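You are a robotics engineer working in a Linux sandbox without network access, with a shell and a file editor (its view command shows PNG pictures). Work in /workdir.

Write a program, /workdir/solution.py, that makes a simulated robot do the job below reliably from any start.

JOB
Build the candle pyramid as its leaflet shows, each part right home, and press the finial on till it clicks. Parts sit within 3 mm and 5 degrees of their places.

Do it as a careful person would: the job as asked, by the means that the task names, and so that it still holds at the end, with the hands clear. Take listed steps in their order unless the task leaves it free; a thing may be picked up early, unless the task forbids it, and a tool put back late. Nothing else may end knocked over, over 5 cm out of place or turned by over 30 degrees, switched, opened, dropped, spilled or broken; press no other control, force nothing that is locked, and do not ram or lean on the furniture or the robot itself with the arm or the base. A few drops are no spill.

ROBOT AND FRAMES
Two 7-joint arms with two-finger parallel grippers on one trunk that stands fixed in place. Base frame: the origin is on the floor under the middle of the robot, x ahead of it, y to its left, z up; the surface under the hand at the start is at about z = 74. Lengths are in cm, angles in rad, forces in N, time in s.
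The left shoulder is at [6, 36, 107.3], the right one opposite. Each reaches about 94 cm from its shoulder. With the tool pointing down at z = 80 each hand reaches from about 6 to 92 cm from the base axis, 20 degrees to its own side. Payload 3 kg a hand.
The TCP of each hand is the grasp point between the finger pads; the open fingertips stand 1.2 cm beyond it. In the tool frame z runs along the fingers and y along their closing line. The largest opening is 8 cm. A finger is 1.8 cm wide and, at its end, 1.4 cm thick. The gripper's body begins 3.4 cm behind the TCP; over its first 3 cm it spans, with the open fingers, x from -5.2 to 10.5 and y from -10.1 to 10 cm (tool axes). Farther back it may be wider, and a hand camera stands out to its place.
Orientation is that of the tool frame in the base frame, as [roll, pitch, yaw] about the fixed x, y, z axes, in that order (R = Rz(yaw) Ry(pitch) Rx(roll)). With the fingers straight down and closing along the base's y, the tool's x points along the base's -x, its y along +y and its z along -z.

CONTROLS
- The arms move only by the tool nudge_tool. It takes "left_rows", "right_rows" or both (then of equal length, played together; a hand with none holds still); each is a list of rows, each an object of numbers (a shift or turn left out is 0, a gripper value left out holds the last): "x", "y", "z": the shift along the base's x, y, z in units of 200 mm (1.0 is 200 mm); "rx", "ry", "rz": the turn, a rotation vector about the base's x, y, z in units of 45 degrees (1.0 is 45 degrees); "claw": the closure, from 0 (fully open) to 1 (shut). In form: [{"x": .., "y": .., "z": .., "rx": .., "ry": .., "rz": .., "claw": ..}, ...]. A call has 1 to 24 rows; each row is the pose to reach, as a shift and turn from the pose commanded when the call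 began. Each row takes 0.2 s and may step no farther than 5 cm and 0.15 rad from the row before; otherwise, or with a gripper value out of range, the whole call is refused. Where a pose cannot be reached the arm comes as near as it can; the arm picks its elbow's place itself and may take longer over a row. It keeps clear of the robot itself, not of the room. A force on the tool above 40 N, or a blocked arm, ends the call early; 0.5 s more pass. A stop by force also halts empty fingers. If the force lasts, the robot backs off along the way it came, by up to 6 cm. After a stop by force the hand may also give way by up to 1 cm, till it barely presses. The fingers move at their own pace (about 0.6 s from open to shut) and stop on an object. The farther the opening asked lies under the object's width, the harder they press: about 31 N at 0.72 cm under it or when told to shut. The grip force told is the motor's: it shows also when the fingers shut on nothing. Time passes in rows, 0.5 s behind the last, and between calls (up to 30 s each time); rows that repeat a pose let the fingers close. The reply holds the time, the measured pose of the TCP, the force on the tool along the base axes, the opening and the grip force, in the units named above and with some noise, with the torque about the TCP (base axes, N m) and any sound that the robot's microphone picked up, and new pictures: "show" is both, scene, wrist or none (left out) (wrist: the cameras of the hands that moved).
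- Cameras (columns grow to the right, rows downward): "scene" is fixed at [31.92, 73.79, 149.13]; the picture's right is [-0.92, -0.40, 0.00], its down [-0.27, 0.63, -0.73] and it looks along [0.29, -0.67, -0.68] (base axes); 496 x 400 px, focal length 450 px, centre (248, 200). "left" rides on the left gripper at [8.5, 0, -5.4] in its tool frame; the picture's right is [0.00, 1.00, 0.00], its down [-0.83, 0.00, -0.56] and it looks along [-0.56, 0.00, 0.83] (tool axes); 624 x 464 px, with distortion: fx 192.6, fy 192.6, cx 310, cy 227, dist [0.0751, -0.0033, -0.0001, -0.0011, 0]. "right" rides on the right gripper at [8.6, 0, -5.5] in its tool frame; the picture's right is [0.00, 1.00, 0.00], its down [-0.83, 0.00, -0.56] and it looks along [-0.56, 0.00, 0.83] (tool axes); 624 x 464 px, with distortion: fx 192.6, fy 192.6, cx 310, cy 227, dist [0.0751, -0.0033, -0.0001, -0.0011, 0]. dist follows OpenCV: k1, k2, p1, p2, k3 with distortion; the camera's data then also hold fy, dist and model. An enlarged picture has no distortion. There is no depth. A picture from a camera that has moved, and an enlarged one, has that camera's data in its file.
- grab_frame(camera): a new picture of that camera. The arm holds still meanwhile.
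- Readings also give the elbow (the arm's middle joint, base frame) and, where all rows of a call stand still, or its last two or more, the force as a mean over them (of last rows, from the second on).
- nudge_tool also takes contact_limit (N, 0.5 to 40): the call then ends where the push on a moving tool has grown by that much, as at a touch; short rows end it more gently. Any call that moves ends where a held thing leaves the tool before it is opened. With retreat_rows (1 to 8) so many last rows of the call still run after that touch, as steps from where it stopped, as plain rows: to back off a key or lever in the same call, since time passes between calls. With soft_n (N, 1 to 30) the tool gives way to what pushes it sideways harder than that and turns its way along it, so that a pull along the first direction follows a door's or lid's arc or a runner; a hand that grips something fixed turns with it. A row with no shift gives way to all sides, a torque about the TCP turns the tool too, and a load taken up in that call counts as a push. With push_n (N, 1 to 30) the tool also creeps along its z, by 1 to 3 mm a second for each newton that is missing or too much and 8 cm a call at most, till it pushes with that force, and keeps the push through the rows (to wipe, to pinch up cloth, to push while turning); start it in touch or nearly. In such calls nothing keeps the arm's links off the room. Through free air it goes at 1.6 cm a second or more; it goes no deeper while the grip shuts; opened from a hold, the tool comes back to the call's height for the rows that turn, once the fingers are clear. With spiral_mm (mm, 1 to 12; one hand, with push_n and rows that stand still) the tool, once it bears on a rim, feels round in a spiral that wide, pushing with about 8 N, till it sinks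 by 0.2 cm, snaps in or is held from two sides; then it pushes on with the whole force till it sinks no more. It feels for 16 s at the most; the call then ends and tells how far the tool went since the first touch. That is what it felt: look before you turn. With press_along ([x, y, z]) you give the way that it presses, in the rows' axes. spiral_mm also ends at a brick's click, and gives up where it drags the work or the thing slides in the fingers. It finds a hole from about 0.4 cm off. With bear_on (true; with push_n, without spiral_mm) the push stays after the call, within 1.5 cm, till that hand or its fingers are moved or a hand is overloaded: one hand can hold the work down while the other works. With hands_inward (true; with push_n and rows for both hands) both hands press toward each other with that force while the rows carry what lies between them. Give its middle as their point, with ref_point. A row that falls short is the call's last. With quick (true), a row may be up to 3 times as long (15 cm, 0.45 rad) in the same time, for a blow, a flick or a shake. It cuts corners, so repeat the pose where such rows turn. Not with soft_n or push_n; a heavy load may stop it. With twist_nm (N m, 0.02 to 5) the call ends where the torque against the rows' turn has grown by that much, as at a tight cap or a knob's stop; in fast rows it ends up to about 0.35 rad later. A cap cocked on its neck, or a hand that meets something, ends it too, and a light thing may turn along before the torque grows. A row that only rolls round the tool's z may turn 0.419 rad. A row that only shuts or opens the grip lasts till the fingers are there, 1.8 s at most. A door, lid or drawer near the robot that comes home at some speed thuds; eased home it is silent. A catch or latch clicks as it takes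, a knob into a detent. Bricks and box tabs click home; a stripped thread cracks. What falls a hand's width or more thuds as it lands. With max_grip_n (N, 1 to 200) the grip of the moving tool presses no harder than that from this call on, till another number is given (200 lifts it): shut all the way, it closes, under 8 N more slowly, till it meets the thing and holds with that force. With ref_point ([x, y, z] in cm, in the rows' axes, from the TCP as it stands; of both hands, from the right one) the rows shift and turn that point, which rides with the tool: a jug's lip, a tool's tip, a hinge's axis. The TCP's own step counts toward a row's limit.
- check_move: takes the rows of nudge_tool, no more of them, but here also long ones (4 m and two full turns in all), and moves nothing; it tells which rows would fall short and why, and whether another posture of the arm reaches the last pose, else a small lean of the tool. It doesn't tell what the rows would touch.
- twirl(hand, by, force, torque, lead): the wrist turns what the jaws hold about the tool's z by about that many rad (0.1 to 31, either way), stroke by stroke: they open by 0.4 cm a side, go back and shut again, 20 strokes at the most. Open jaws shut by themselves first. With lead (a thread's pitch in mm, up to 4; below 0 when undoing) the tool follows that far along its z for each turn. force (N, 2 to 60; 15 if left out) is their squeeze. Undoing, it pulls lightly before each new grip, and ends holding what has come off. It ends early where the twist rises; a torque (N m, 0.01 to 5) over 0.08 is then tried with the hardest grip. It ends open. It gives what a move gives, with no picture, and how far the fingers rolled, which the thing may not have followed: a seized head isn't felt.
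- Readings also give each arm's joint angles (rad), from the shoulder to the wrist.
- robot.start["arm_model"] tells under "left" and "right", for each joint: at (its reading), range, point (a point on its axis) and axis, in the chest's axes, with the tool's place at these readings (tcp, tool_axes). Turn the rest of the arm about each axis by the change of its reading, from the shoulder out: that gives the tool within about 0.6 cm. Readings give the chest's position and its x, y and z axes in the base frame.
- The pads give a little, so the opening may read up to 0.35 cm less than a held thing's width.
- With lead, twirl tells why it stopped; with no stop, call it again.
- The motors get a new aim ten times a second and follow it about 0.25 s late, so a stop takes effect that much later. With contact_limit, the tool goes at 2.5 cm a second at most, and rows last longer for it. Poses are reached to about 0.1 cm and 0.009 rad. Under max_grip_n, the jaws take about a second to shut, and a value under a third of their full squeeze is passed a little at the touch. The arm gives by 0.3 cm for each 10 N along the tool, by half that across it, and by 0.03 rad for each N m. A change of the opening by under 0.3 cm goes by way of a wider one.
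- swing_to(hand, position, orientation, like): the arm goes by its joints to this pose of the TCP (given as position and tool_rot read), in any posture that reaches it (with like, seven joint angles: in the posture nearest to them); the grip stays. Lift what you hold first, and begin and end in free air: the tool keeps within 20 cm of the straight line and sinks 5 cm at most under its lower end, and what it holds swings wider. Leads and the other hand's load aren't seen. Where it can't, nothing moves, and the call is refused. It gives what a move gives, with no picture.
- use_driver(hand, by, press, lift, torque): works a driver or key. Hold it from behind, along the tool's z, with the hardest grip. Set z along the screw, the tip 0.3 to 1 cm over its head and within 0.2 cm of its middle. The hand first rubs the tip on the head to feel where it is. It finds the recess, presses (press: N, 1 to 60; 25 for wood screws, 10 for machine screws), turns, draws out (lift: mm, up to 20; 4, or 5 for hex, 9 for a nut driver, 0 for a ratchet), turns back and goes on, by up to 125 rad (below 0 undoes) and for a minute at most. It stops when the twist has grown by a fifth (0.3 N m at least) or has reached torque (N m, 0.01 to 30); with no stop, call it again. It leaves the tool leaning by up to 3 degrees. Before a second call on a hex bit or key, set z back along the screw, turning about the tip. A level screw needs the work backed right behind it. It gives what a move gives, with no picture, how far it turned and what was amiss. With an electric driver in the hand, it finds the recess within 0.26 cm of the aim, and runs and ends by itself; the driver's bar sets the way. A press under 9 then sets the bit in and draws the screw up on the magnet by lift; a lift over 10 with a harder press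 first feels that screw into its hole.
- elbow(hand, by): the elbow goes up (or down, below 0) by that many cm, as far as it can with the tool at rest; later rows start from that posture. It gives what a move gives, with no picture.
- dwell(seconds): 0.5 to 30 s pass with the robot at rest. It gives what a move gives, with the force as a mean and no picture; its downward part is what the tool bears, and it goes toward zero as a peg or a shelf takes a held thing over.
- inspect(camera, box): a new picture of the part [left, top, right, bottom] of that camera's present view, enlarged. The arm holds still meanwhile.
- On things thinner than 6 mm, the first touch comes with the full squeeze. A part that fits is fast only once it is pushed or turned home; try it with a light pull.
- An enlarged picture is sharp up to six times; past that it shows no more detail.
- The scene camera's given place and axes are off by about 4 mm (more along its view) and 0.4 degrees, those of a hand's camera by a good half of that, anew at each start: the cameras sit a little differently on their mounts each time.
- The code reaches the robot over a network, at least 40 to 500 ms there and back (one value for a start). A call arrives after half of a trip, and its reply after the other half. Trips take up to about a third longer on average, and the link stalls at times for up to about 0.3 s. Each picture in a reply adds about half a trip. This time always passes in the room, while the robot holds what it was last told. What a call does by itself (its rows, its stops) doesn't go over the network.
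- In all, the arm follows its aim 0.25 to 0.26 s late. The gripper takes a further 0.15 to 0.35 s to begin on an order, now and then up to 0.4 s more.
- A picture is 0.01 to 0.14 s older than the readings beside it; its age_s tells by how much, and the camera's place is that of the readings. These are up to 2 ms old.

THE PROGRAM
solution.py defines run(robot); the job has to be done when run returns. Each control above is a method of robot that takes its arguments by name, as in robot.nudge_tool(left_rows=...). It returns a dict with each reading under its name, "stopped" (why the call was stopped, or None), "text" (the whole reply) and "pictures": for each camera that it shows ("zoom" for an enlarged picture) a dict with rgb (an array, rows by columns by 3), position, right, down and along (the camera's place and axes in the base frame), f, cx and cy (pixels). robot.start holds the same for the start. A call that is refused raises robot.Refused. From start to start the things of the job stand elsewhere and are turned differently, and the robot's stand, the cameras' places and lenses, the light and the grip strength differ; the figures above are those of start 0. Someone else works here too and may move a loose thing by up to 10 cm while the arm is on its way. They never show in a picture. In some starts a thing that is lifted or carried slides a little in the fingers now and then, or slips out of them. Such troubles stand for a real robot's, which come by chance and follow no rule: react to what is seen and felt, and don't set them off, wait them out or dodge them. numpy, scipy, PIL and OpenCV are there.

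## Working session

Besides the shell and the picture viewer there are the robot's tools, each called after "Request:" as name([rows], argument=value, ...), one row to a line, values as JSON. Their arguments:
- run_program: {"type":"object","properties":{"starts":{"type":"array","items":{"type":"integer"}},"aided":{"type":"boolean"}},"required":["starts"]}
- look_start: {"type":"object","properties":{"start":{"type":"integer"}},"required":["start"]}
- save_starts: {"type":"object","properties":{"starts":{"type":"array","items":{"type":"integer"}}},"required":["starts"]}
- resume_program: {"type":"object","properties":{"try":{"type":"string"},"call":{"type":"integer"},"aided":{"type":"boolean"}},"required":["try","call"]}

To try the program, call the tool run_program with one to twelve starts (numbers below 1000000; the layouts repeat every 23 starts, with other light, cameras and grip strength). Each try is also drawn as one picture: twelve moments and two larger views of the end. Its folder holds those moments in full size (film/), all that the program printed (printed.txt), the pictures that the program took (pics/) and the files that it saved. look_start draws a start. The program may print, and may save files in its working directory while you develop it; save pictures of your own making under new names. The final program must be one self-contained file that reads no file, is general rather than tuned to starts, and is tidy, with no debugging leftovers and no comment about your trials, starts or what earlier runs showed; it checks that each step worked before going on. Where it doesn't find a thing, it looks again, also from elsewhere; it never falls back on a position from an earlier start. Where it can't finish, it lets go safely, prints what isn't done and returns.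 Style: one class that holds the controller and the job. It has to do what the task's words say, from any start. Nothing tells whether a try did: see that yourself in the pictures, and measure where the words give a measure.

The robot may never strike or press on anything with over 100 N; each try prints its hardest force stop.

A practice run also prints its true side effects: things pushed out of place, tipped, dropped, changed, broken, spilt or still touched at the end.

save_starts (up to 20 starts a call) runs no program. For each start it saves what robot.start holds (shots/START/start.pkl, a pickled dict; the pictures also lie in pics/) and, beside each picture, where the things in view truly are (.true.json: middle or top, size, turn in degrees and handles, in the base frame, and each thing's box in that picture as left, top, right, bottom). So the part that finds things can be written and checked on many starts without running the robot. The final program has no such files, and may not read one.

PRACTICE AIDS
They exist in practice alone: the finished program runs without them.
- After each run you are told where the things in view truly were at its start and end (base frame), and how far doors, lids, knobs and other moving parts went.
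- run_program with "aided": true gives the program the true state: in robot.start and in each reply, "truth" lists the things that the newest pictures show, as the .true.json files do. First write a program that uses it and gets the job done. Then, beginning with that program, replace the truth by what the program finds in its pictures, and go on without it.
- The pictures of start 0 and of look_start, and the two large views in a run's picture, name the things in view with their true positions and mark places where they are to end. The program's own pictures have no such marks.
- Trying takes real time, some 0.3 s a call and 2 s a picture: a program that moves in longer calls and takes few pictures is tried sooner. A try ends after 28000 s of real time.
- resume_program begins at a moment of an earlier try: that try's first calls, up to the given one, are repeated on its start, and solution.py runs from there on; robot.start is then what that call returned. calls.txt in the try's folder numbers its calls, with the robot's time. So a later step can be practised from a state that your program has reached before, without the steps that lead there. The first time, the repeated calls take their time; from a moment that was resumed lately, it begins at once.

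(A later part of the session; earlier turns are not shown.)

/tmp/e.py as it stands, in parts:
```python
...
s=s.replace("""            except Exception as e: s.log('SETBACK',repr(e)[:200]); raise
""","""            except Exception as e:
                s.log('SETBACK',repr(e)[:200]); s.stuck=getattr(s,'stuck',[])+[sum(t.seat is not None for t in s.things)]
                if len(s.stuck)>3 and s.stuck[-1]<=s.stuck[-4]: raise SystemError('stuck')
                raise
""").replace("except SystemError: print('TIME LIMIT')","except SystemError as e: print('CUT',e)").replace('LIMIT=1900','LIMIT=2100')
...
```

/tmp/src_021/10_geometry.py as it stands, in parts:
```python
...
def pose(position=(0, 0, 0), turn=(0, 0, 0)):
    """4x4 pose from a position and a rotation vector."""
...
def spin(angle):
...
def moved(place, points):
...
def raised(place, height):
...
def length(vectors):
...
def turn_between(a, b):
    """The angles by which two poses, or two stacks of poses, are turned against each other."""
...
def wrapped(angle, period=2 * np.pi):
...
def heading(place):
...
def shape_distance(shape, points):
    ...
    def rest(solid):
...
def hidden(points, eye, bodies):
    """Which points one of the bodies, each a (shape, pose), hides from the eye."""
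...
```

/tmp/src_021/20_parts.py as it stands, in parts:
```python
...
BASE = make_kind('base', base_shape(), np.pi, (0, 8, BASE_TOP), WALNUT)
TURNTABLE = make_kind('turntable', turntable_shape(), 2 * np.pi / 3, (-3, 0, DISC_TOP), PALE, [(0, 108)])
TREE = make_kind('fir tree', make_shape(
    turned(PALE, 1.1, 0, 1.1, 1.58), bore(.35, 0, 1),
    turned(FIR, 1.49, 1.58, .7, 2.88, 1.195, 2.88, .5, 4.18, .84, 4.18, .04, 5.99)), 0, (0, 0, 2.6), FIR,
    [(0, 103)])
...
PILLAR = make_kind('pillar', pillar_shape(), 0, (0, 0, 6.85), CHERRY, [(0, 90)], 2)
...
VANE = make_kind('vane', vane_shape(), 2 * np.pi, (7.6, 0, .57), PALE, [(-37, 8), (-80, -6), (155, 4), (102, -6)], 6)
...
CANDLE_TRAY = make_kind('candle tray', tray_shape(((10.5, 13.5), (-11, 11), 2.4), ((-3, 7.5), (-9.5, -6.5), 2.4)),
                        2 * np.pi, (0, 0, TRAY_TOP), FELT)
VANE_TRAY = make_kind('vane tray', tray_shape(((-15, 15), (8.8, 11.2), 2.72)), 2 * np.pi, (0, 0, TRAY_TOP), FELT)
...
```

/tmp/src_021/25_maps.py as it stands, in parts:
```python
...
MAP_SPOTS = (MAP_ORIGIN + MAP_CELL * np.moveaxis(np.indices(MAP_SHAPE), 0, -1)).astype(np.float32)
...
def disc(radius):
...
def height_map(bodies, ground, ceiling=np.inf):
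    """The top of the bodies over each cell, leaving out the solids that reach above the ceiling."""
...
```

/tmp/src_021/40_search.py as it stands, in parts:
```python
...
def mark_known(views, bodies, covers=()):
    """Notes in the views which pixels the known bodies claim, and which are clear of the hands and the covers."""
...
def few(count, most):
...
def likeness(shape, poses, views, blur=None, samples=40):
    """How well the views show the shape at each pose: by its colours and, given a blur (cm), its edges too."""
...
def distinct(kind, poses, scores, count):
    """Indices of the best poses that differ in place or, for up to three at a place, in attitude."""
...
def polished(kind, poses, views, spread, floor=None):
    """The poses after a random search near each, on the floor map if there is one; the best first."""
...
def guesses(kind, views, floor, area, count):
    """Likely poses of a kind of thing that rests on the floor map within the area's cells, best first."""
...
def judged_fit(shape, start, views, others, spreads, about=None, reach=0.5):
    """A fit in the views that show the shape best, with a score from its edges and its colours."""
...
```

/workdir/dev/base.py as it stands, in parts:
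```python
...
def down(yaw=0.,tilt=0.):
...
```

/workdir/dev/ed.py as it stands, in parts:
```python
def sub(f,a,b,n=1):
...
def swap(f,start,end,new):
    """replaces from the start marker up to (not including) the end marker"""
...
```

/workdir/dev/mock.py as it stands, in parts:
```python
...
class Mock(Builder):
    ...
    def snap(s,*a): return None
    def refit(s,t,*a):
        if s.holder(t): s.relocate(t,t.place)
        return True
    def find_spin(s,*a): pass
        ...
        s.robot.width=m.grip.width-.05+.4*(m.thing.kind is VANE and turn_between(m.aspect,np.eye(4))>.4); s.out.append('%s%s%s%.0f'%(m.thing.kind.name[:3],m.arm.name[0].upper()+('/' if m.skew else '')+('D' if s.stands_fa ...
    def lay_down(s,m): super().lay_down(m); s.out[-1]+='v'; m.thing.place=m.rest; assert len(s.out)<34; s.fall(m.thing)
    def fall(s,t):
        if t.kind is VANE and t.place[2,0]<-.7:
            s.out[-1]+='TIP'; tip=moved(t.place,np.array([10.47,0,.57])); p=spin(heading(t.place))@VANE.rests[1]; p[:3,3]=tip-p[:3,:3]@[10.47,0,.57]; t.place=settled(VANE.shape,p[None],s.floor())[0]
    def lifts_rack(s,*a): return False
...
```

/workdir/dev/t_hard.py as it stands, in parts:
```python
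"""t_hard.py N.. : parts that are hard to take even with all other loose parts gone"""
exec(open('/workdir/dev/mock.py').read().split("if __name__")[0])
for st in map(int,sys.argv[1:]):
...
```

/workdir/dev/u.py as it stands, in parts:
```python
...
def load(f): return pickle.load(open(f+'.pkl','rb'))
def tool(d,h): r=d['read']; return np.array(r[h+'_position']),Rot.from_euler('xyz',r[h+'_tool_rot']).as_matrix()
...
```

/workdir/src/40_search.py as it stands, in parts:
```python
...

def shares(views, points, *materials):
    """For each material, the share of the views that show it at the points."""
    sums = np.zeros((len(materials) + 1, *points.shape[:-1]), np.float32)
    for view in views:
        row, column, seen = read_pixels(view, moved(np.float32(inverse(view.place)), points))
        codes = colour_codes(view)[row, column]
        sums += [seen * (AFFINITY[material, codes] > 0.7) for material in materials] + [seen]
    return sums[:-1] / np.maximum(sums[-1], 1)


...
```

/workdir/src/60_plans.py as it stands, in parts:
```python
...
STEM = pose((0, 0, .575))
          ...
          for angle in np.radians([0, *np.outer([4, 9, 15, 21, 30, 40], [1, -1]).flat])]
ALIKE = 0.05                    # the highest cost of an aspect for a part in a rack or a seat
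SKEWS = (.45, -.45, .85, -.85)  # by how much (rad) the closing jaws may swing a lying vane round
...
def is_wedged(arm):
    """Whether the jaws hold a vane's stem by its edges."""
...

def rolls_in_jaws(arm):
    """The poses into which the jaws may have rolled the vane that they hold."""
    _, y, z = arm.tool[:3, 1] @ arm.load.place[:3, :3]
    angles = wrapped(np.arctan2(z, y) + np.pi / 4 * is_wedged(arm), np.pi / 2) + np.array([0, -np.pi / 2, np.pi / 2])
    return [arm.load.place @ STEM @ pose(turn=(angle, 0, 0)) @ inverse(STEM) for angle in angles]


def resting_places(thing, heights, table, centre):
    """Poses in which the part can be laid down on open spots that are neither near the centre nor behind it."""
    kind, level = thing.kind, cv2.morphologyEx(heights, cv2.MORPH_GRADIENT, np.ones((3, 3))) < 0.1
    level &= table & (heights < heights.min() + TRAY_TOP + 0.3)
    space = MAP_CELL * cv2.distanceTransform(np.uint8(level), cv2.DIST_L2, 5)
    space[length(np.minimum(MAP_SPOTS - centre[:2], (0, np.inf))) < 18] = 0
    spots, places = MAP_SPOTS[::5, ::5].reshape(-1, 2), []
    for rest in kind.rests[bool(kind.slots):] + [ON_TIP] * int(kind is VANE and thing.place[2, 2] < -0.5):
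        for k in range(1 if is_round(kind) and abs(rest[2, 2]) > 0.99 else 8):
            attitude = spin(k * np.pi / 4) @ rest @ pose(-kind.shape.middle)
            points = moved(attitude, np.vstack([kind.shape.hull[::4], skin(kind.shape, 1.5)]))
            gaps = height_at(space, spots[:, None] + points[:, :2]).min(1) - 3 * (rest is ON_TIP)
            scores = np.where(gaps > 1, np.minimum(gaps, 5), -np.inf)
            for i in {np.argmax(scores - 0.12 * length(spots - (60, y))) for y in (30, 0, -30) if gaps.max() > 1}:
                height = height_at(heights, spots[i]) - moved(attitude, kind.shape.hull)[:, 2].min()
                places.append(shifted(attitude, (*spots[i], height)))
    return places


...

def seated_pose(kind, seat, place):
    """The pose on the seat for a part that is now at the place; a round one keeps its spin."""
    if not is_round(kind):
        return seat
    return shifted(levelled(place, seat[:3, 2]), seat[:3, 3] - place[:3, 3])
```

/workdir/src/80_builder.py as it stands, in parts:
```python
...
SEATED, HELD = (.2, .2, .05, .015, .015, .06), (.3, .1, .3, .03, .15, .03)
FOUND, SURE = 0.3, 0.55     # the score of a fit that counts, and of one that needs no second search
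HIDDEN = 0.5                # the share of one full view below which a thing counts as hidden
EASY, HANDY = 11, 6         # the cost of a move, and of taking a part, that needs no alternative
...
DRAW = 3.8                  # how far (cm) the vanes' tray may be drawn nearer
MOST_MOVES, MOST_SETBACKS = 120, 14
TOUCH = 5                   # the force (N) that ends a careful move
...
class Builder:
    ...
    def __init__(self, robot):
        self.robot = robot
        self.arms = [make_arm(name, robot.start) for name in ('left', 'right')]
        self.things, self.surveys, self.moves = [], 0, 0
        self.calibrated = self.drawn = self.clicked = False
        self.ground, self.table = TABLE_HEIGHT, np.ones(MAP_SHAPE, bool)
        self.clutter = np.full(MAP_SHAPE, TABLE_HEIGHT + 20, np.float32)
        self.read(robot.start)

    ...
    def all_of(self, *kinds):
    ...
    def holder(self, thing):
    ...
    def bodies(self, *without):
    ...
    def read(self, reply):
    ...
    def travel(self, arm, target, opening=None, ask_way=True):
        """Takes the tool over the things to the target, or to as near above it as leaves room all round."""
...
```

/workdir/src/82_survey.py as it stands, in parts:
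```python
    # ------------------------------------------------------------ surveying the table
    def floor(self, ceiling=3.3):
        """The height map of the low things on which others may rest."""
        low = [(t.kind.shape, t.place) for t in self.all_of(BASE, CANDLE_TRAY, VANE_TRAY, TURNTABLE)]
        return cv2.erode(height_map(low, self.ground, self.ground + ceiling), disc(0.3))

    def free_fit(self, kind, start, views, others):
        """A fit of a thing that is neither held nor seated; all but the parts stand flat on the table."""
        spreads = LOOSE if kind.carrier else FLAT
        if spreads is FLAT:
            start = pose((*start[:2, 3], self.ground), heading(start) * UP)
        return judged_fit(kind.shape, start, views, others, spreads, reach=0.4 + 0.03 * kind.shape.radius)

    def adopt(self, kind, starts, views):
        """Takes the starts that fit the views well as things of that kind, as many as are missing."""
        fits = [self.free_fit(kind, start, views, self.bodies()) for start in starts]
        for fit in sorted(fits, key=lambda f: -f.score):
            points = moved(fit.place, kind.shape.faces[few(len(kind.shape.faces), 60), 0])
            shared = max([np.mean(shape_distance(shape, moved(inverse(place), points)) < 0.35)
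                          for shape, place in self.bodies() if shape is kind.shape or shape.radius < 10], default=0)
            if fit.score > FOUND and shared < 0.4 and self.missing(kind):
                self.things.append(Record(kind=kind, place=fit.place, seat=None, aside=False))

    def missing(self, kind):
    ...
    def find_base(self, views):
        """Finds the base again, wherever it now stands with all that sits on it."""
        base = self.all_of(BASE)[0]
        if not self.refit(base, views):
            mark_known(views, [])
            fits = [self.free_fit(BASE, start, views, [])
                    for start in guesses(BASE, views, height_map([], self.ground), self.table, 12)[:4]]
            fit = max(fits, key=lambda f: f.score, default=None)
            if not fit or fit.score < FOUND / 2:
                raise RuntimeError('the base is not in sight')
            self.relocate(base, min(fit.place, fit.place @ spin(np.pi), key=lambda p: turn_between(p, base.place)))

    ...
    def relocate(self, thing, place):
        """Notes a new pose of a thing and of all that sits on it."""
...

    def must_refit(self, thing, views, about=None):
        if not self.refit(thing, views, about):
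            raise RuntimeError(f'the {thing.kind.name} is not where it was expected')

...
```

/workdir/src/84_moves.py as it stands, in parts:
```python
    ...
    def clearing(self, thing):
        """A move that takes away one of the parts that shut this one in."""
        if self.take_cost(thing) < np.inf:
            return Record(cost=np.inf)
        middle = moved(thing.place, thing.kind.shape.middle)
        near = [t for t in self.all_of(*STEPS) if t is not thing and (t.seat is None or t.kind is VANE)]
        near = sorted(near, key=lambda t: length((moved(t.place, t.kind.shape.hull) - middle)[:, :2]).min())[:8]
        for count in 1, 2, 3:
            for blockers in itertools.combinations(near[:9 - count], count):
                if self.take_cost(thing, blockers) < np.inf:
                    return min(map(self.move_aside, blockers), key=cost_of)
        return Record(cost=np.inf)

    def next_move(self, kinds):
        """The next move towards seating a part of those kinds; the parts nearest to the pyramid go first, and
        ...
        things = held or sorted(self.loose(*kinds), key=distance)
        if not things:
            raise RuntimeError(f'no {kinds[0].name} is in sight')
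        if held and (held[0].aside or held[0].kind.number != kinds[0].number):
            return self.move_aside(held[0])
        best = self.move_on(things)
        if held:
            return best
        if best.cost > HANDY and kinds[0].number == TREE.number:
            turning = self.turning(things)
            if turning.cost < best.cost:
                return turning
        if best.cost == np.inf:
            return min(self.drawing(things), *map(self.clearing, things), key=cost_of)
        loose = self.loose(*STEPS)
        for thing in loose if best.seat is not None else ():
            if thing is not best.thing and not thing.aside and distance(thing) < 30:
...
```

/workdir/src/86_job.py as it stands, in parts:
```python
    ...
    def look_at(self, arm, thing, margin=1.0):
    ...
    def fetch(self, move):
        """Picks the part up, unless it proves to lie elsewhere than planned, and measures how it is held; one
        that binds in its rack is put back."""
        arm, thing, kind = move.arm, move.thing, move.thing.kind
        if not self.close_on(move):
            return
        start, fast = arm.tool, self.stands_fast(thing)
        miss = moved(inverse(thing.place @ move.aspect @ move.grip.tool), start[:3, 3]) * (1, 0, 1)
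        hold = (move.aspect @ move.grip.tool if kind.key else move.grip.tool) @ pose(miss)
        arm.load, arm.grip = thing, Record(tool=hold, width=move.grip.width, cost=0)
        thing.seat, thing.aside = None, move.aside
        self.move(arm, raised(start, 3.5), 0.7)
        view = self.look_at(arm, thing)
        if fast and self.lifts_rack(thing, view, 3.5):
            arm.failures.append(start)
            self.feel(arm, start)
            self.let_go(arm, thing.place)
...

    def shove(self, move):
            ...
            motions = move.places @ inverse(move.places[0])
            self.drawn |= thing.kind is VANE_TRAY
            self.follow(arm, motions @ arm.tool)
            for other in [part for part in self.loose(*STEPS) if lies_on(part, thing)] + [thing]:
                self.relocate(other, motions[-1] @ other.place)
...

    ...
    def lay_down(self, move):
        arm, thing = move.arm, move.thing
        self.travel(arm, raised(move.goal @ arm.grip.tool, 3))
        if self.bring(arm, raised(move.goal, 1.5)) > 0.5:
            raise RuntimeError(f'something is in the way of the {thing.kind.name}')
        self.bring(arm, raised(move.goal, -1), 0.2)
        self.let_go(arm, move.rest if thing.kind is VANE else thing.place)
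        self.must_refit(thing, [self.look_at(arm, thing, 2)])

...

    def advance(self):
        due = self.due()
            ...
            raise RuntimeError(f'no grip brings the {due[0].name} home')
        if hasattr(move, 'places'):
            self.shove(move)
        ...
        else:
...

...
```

View /tmp/a.png

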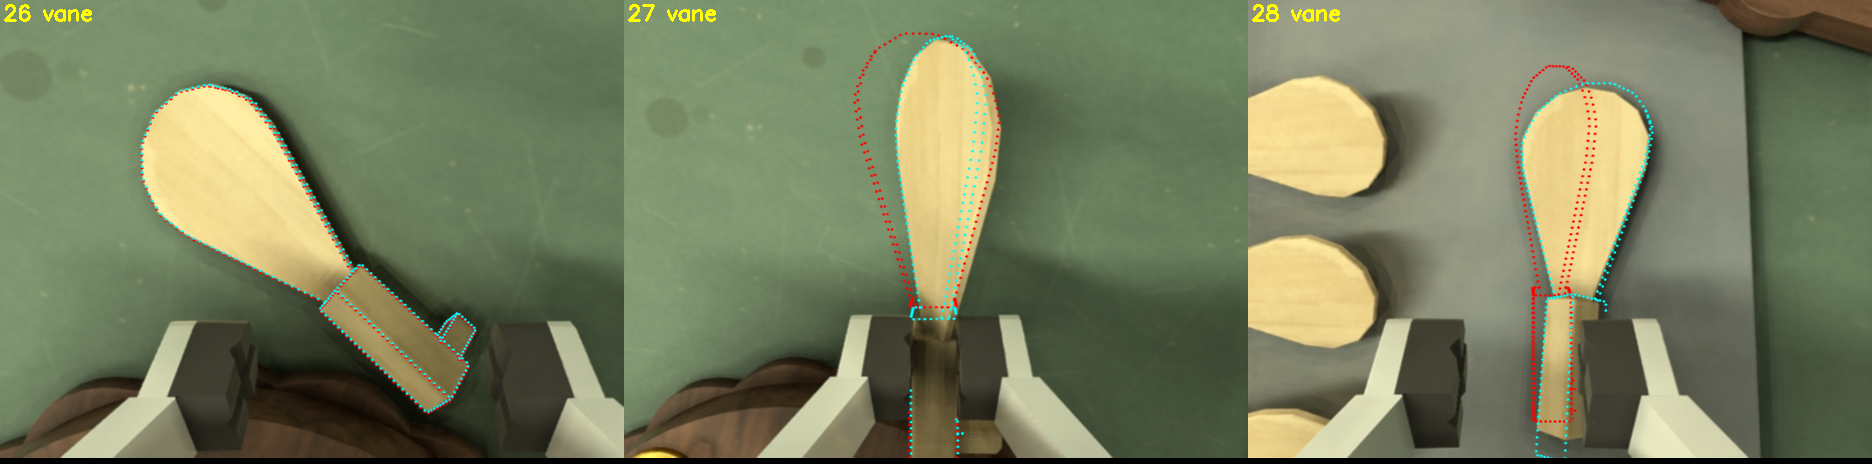

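```bash
cd /workdir && export OMP_NUM_THREADS=1 && python - <<'E'
exec(open('/workdir/dev/ed.py').read())
swap('60_plans.py','def rolls_in_jaws','def resting_places','''def places_in_jaws(arm):
    """The poses into which the held part may have slid and swung between the pads, the expected one first; the
    jaws may also have rolled a vane either way."""
    places = [arm.load.place]
    if arm.load.kind is VANE:
        _, y, z = arm.tool[:3, 1] @ places[0][:3, :3]
        nearest = wrapped(np.arctan2(z, y) + np.pi / 4 * is_wedged(arm), np.pi / 2)
        places = [places[0] @ STEM @ pose(turn=(nearest + k * np.pi / 2, 0, 0)) @ inverse(STEM) for k in (0, -1, 1)]
    return (arm.tool @ SLIDES[:, None] @ inverse(arm.tool) @ places).reshape(-1, 4, 4)


''')
sub('60_plans.py','''ALIKE = 0.05 ''','''SLIDES = np.array([np.eye(4)] + [pose((x, 0, z), (0, swing, 0)) for x, z, swing in itertools.product(
    np.linspace(-1.2, 1.2, 9), np.linspace(-.9, .9, 7), np.linspace(-.42, .42, 13))])
ALIKE = 0.05 ''')
sub('60_plans.py',"kind.rests[bool(kind.slots):]","kind.rests[kind is PILLAR or kind is VANE:]")
sub('60_plans.py','''def seated_pose(''','''def nearest_alike(kind, place, expected):
    """Of the poses in which the thing looks as it does at the place, the one nearest to the expected one."""
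    turn = heading(inverse(place) @ expected)
    return place @ spin(turn - wrapped(turn, kind.period)) if kind.period else place


def seated_pose(''')
swap('82_survey.py','    def floor(','    def free_fit','''    def floor(self, without=None):
        """The height map of the low things on which others may rest."""
        low = [(t.kind.shape, t.place) for t in self.all_of(BASE, CANDLE_TRAY, VANE_TRAY, TURNTABLE) if t is not without]
        return cv2.erode(height_map(low, self.ground, self.ground + 3.3), disc(0.3))

''')
swap('82_survey.py','''            points = moved(fit.place, kind.shape.faces[few''','''                self.things.append(''','''            if fit.score > FOUND and self.missing(kind) and not coincides(kind.shape, fit.place, self.bodies()):
''')
sub('40_search.py','''def shares(''','''def coincides(shape, place, bodies):
    """Whether much of the shape lies within another like it, or within a small thing."""
    points = moved(place, shape.faces[few(len(shape.faces), 60), 0])
    return any(np.mean(shape_distance(other, moved(inverse(where), points)) < 0.35) > 0.4
               for other, where in bodies if other is shape or other.radius < 10)


def shares(''')
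sub('82_survey.py',"self.relocate(base, min(fit.place, fit.place @ spin(np.pi), key=lambda p: turn_between(p, base.place)))","self.relocate(base, nearest_alike(BASE, fit.place, base.place))")
swap('82_survey.py','    def refit(','    def must_refit','''    def second_guesses(self, thing, views, lost):
        """Other likely poses of a thing: between the pads, near its last pose or, if lost, lying close by."""
        kind, arm = thing.kind, self.holder(thing)
        mark_known(views, self.bodies(thing))
        if arm:
            places = places_in_jaws(arm)
            return places[distinct(kind, places, likeness(kind.shape, places, views, 0.25, 70), 3)]
        starts = polished(kind, np.array([thing.place] * 5), views, 1.2)[:2]
        if lost and kind.carrier:
            near = length(MAP_SPOTS - moved(thing.place, kind.mark)[:2]) < 6
            starts = guesses(kind, views, self.floor(thing), near, 8)[:2] + starts
        return [start for start in starts if not coincides(kind.shape, start, self.bodies(thing))]

    def refit(self, thing, views, about=None):
        """Measures a thing anew near its last pose; tells whether it is there, as a seated one is while hidden."""
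        def fitted(start):
            if arm:
                return judged_fit(kind.shape, start, views, others, HELD, arm.tool)
            if thing.seat is not None:
                return judged_fit(kind.shape, start, views, others, SEATED, thing.place if about is None else about)
            return self.free_fit(kind, start, views, others)

        kind, arm = thing.kind, self.holder(thing)
        if thing.seat is not None and kind.key:
            self.find_spin(thing, views)
        others = self.bodies(thing)
        fit = fitted(places_in_jaws(arm)[0] if arm else thing.place)
        if fit.score < (SURE if kind.carrier else FOUND) and thing.seat is None:
            for start in self.second_guesses(thing, views, fit.score < FOUND):
                second = fitted(start)
                fit = second if second.score > fit.score + 0.05 else fit
        if fit.score > (FOUND if thing.seat is None and not arm else FOUND / 2):
            self.relocate(thing, nearest_alike(kind, fit.place, thing.place))
            return True
        return thing.seat is not None and fit.shown < HIDDEN

''')
# planner
sub('84_moves.py',"(t.seat is None or t.kind is VANE)]","(t.seat is None or t.kind.number == number)]")
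sub('84_moves.py',"        middle = moved(thing.place, thing.kind.shape.middle)\n        near = [t","        middle, number = moved(thing.place, thing.kind.shape.middle), thing.kind.number\n        near = [t")
sub('84_moves.py',"if best.cost > HANDY and kinds[0].number == TREE.number:","if best.cost > HANDY and kinds[0].number == TREE.number and self.turns < MOST_TURNS:")
sub('80_builder.py',"MOST_MOVES, MOST_SETBACKS = 120, 14","MOST_MOVES, MOST_SETBACKS, MOST_TURNS = 120, 14, 2")
sub('80_builder.py',"self.things, self.surveys, self.moves = [], 0, 0","self.things, self.surveys, self.moves, self.turns = [], 0, 0, 0")
sub('86_job.py',"            self.drawn |= thing.kind is VANE_TRAY\n","            self.drawn |= thing.kind is VANE_TRAY\n            self.turns += 1\n")
sub('86_job.py',"        thing.seat, thing.aside = None, move.aside\n","        thing.seat, thing.aside, self.turns = None, move.aside, 0\n")
swap('86_job.py','    def advance(','''        if hasattr(move''','''    def choose(self):
        """The next move; where there is none, the map of the unknown things, which errs high, is pared down."""
        due = self.due()
        for _ in range(4):
            move = self.next_move([kind for kind in due if kind.number == due[0].number])
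            if move.cost < np.inf:
                return move
            self.clutter = np.maximum(cv2.erode(self.clutter, disc(0.5)) - 1, np.float32(self.ground))
        raise RuntimeError(f'no grip brings the {due[0].name} home')

    def advance(self):
        move = self.choose()
''')
sub('86_job.py','''        self.travel(arm, raised(move.goal @ arm.grip.tool, 3))
        if self.bring''','''        self.travel(arm, raised(move.goal @ arm.grip.tool, 3))
        self.must_refit(thing, [self.look_at(arm, thing)])
        if turn_between(move.goal, thing.place) > 0.25:
            return
        if self.bring''')
sub('/workdir/dev/mock.py',"    def lay_down(s,m): super().lay_down(m); s.out[-1]+='v';","    def lay_down(s,m):\n        super().lay_down(m)\n        if m.arm.load: return\n        s.out[-1]+='v';")
E
python dev/rp.py 024_81 27 28; cp /tmp/a.png /tmp/b.png; python dev/rp.py 024_80 27; python - <<'E'
import cv2,numpy as np
a,b=cv2.imread('/tmp/a.png'),cv2.imread('/tmp/b.png'); h=min(len(a),len(b)); cv2.imwrite('/tmp/a.png',cv2.resize(np.hstack([b[:h],a[:h]]),None,fx=.7,fy=.7))
E
```

```text
27 vane True (84.17 12.49 78.37 | 2.9 8.1 19.2) (83.72 11.75 77.97 | -86.8 -7.5 17.6)
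28 vane True (63.82 -18.98 75.66 | -80.0 -6.0 0.0) (63.50 -19.27 76.09 | -37.1 7.6 -3.1)
27 vane True (87.52 2.50 78.86 | -76.3 7.2 -142.8) (87.83 2.26 78.88 | -31.6 4.3 -142.9)
```

View /tmp/a.png

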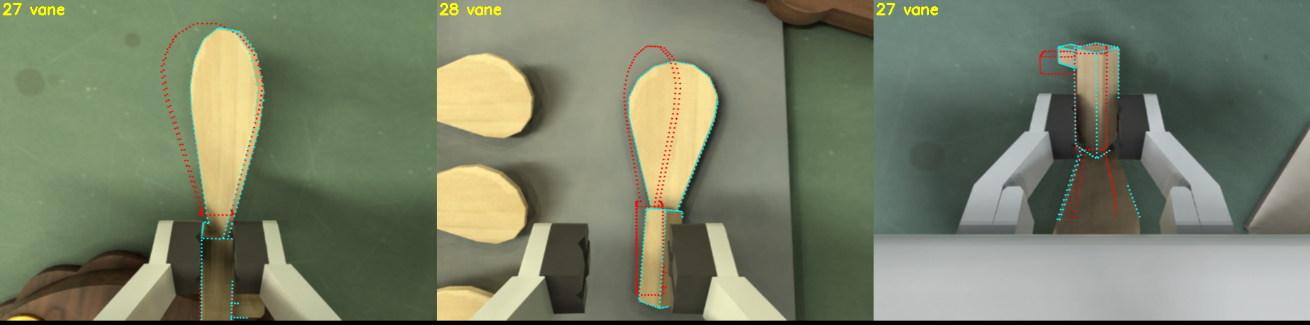

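```bash
cd /workdir; ls; ls dev | head -80; wc -l src/*.py
```

```text
dev
old
pics
runs
shots
solution.py
src
start0
base.py
build.sh
cal0.py
clut.py
e.py
ed.py
ev.sh
exp_assembly.py
ins.py
lay0.pkl
lay1.pkl
lay10.pkl
lay11.pkl
lay12.pkl
lay13.pkl
lay14.pkl
lay15.pkl
lay16.pkl
lay17.pkl
lay18.pkl
lay19.pkl
lay2.pkl
lay20.pkl
lay21.pkl
lay22.pkl
lay3.pkl
lay4.pkl
lay5.pkl
lay6.pkl
lay7.pkl
lay8.pkl
lay9.pkl
lg.sh
load.py
maps.py
mfit.py
mock.py
mock0.py
mosaic.py
old.py
ortho.py
pic.py
rp.py
sv.py
t_end.py
t_hard.py
t_miss.py
t_search.py
t_stock.py
t_take.py
tail_noise.py
tail_survey.py
tile.py
trace.py
u.py
    11 src/00_head.py
   249 src/10_geometry.py
   120 src/20_parts.py
    31 src/25_maps.py
   132 src/30_edges.py
   325 src/40_search.py
   143 src/50_arms.py
   242 src/60_plans.py
   253 src/80_builder.py
   200 src/82_survey.py
   171 src/84_moves.py
   280 src/86_job.py
  2157 total
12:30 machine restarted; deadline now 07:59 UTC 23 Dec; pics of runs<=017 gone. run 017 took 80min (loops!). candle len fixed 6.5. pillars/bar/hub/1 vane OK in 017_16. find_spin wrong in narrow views
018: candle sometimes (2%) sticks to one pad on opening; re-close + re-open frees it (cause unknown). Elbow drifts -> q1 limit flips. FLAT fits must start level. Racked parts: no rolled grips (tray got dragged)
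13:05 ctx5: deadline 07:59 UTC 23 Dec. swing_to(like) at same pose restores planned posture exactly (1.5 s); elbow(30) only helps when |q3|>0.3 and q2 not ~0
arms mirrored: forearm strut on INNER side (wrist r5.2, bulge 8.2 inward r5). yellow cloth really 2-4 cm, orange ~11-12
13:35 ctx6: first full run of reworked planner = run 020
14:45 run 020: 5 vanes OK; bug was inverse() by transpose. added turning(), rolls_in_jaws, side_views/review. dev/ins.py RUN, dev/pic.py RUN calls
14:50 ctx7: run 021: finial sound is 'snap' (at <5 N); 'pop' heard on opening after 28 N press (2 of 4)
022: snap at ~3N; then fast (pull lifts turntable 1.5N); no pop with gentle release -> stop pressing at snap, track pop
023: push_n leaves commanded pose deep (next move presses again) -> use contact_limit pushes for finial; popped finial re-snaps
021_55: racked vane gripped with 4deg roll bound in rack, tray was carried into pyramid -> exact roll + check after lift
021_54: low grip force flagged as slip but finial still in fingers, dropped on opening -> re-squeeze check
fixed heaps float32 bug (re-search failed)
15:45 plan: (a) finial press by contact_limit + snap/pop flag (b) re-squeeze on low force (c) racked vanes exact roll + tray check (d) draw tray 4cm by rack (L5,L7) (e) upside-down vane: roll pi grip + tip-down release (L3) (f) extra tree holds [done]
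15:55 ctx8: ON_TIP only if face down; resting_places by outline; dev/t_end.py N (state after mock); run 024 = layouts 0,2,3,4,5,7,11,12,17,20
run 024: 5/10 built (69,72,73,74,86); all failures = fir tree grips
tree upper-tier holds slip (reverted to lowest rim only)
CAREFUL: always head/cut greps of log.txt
```

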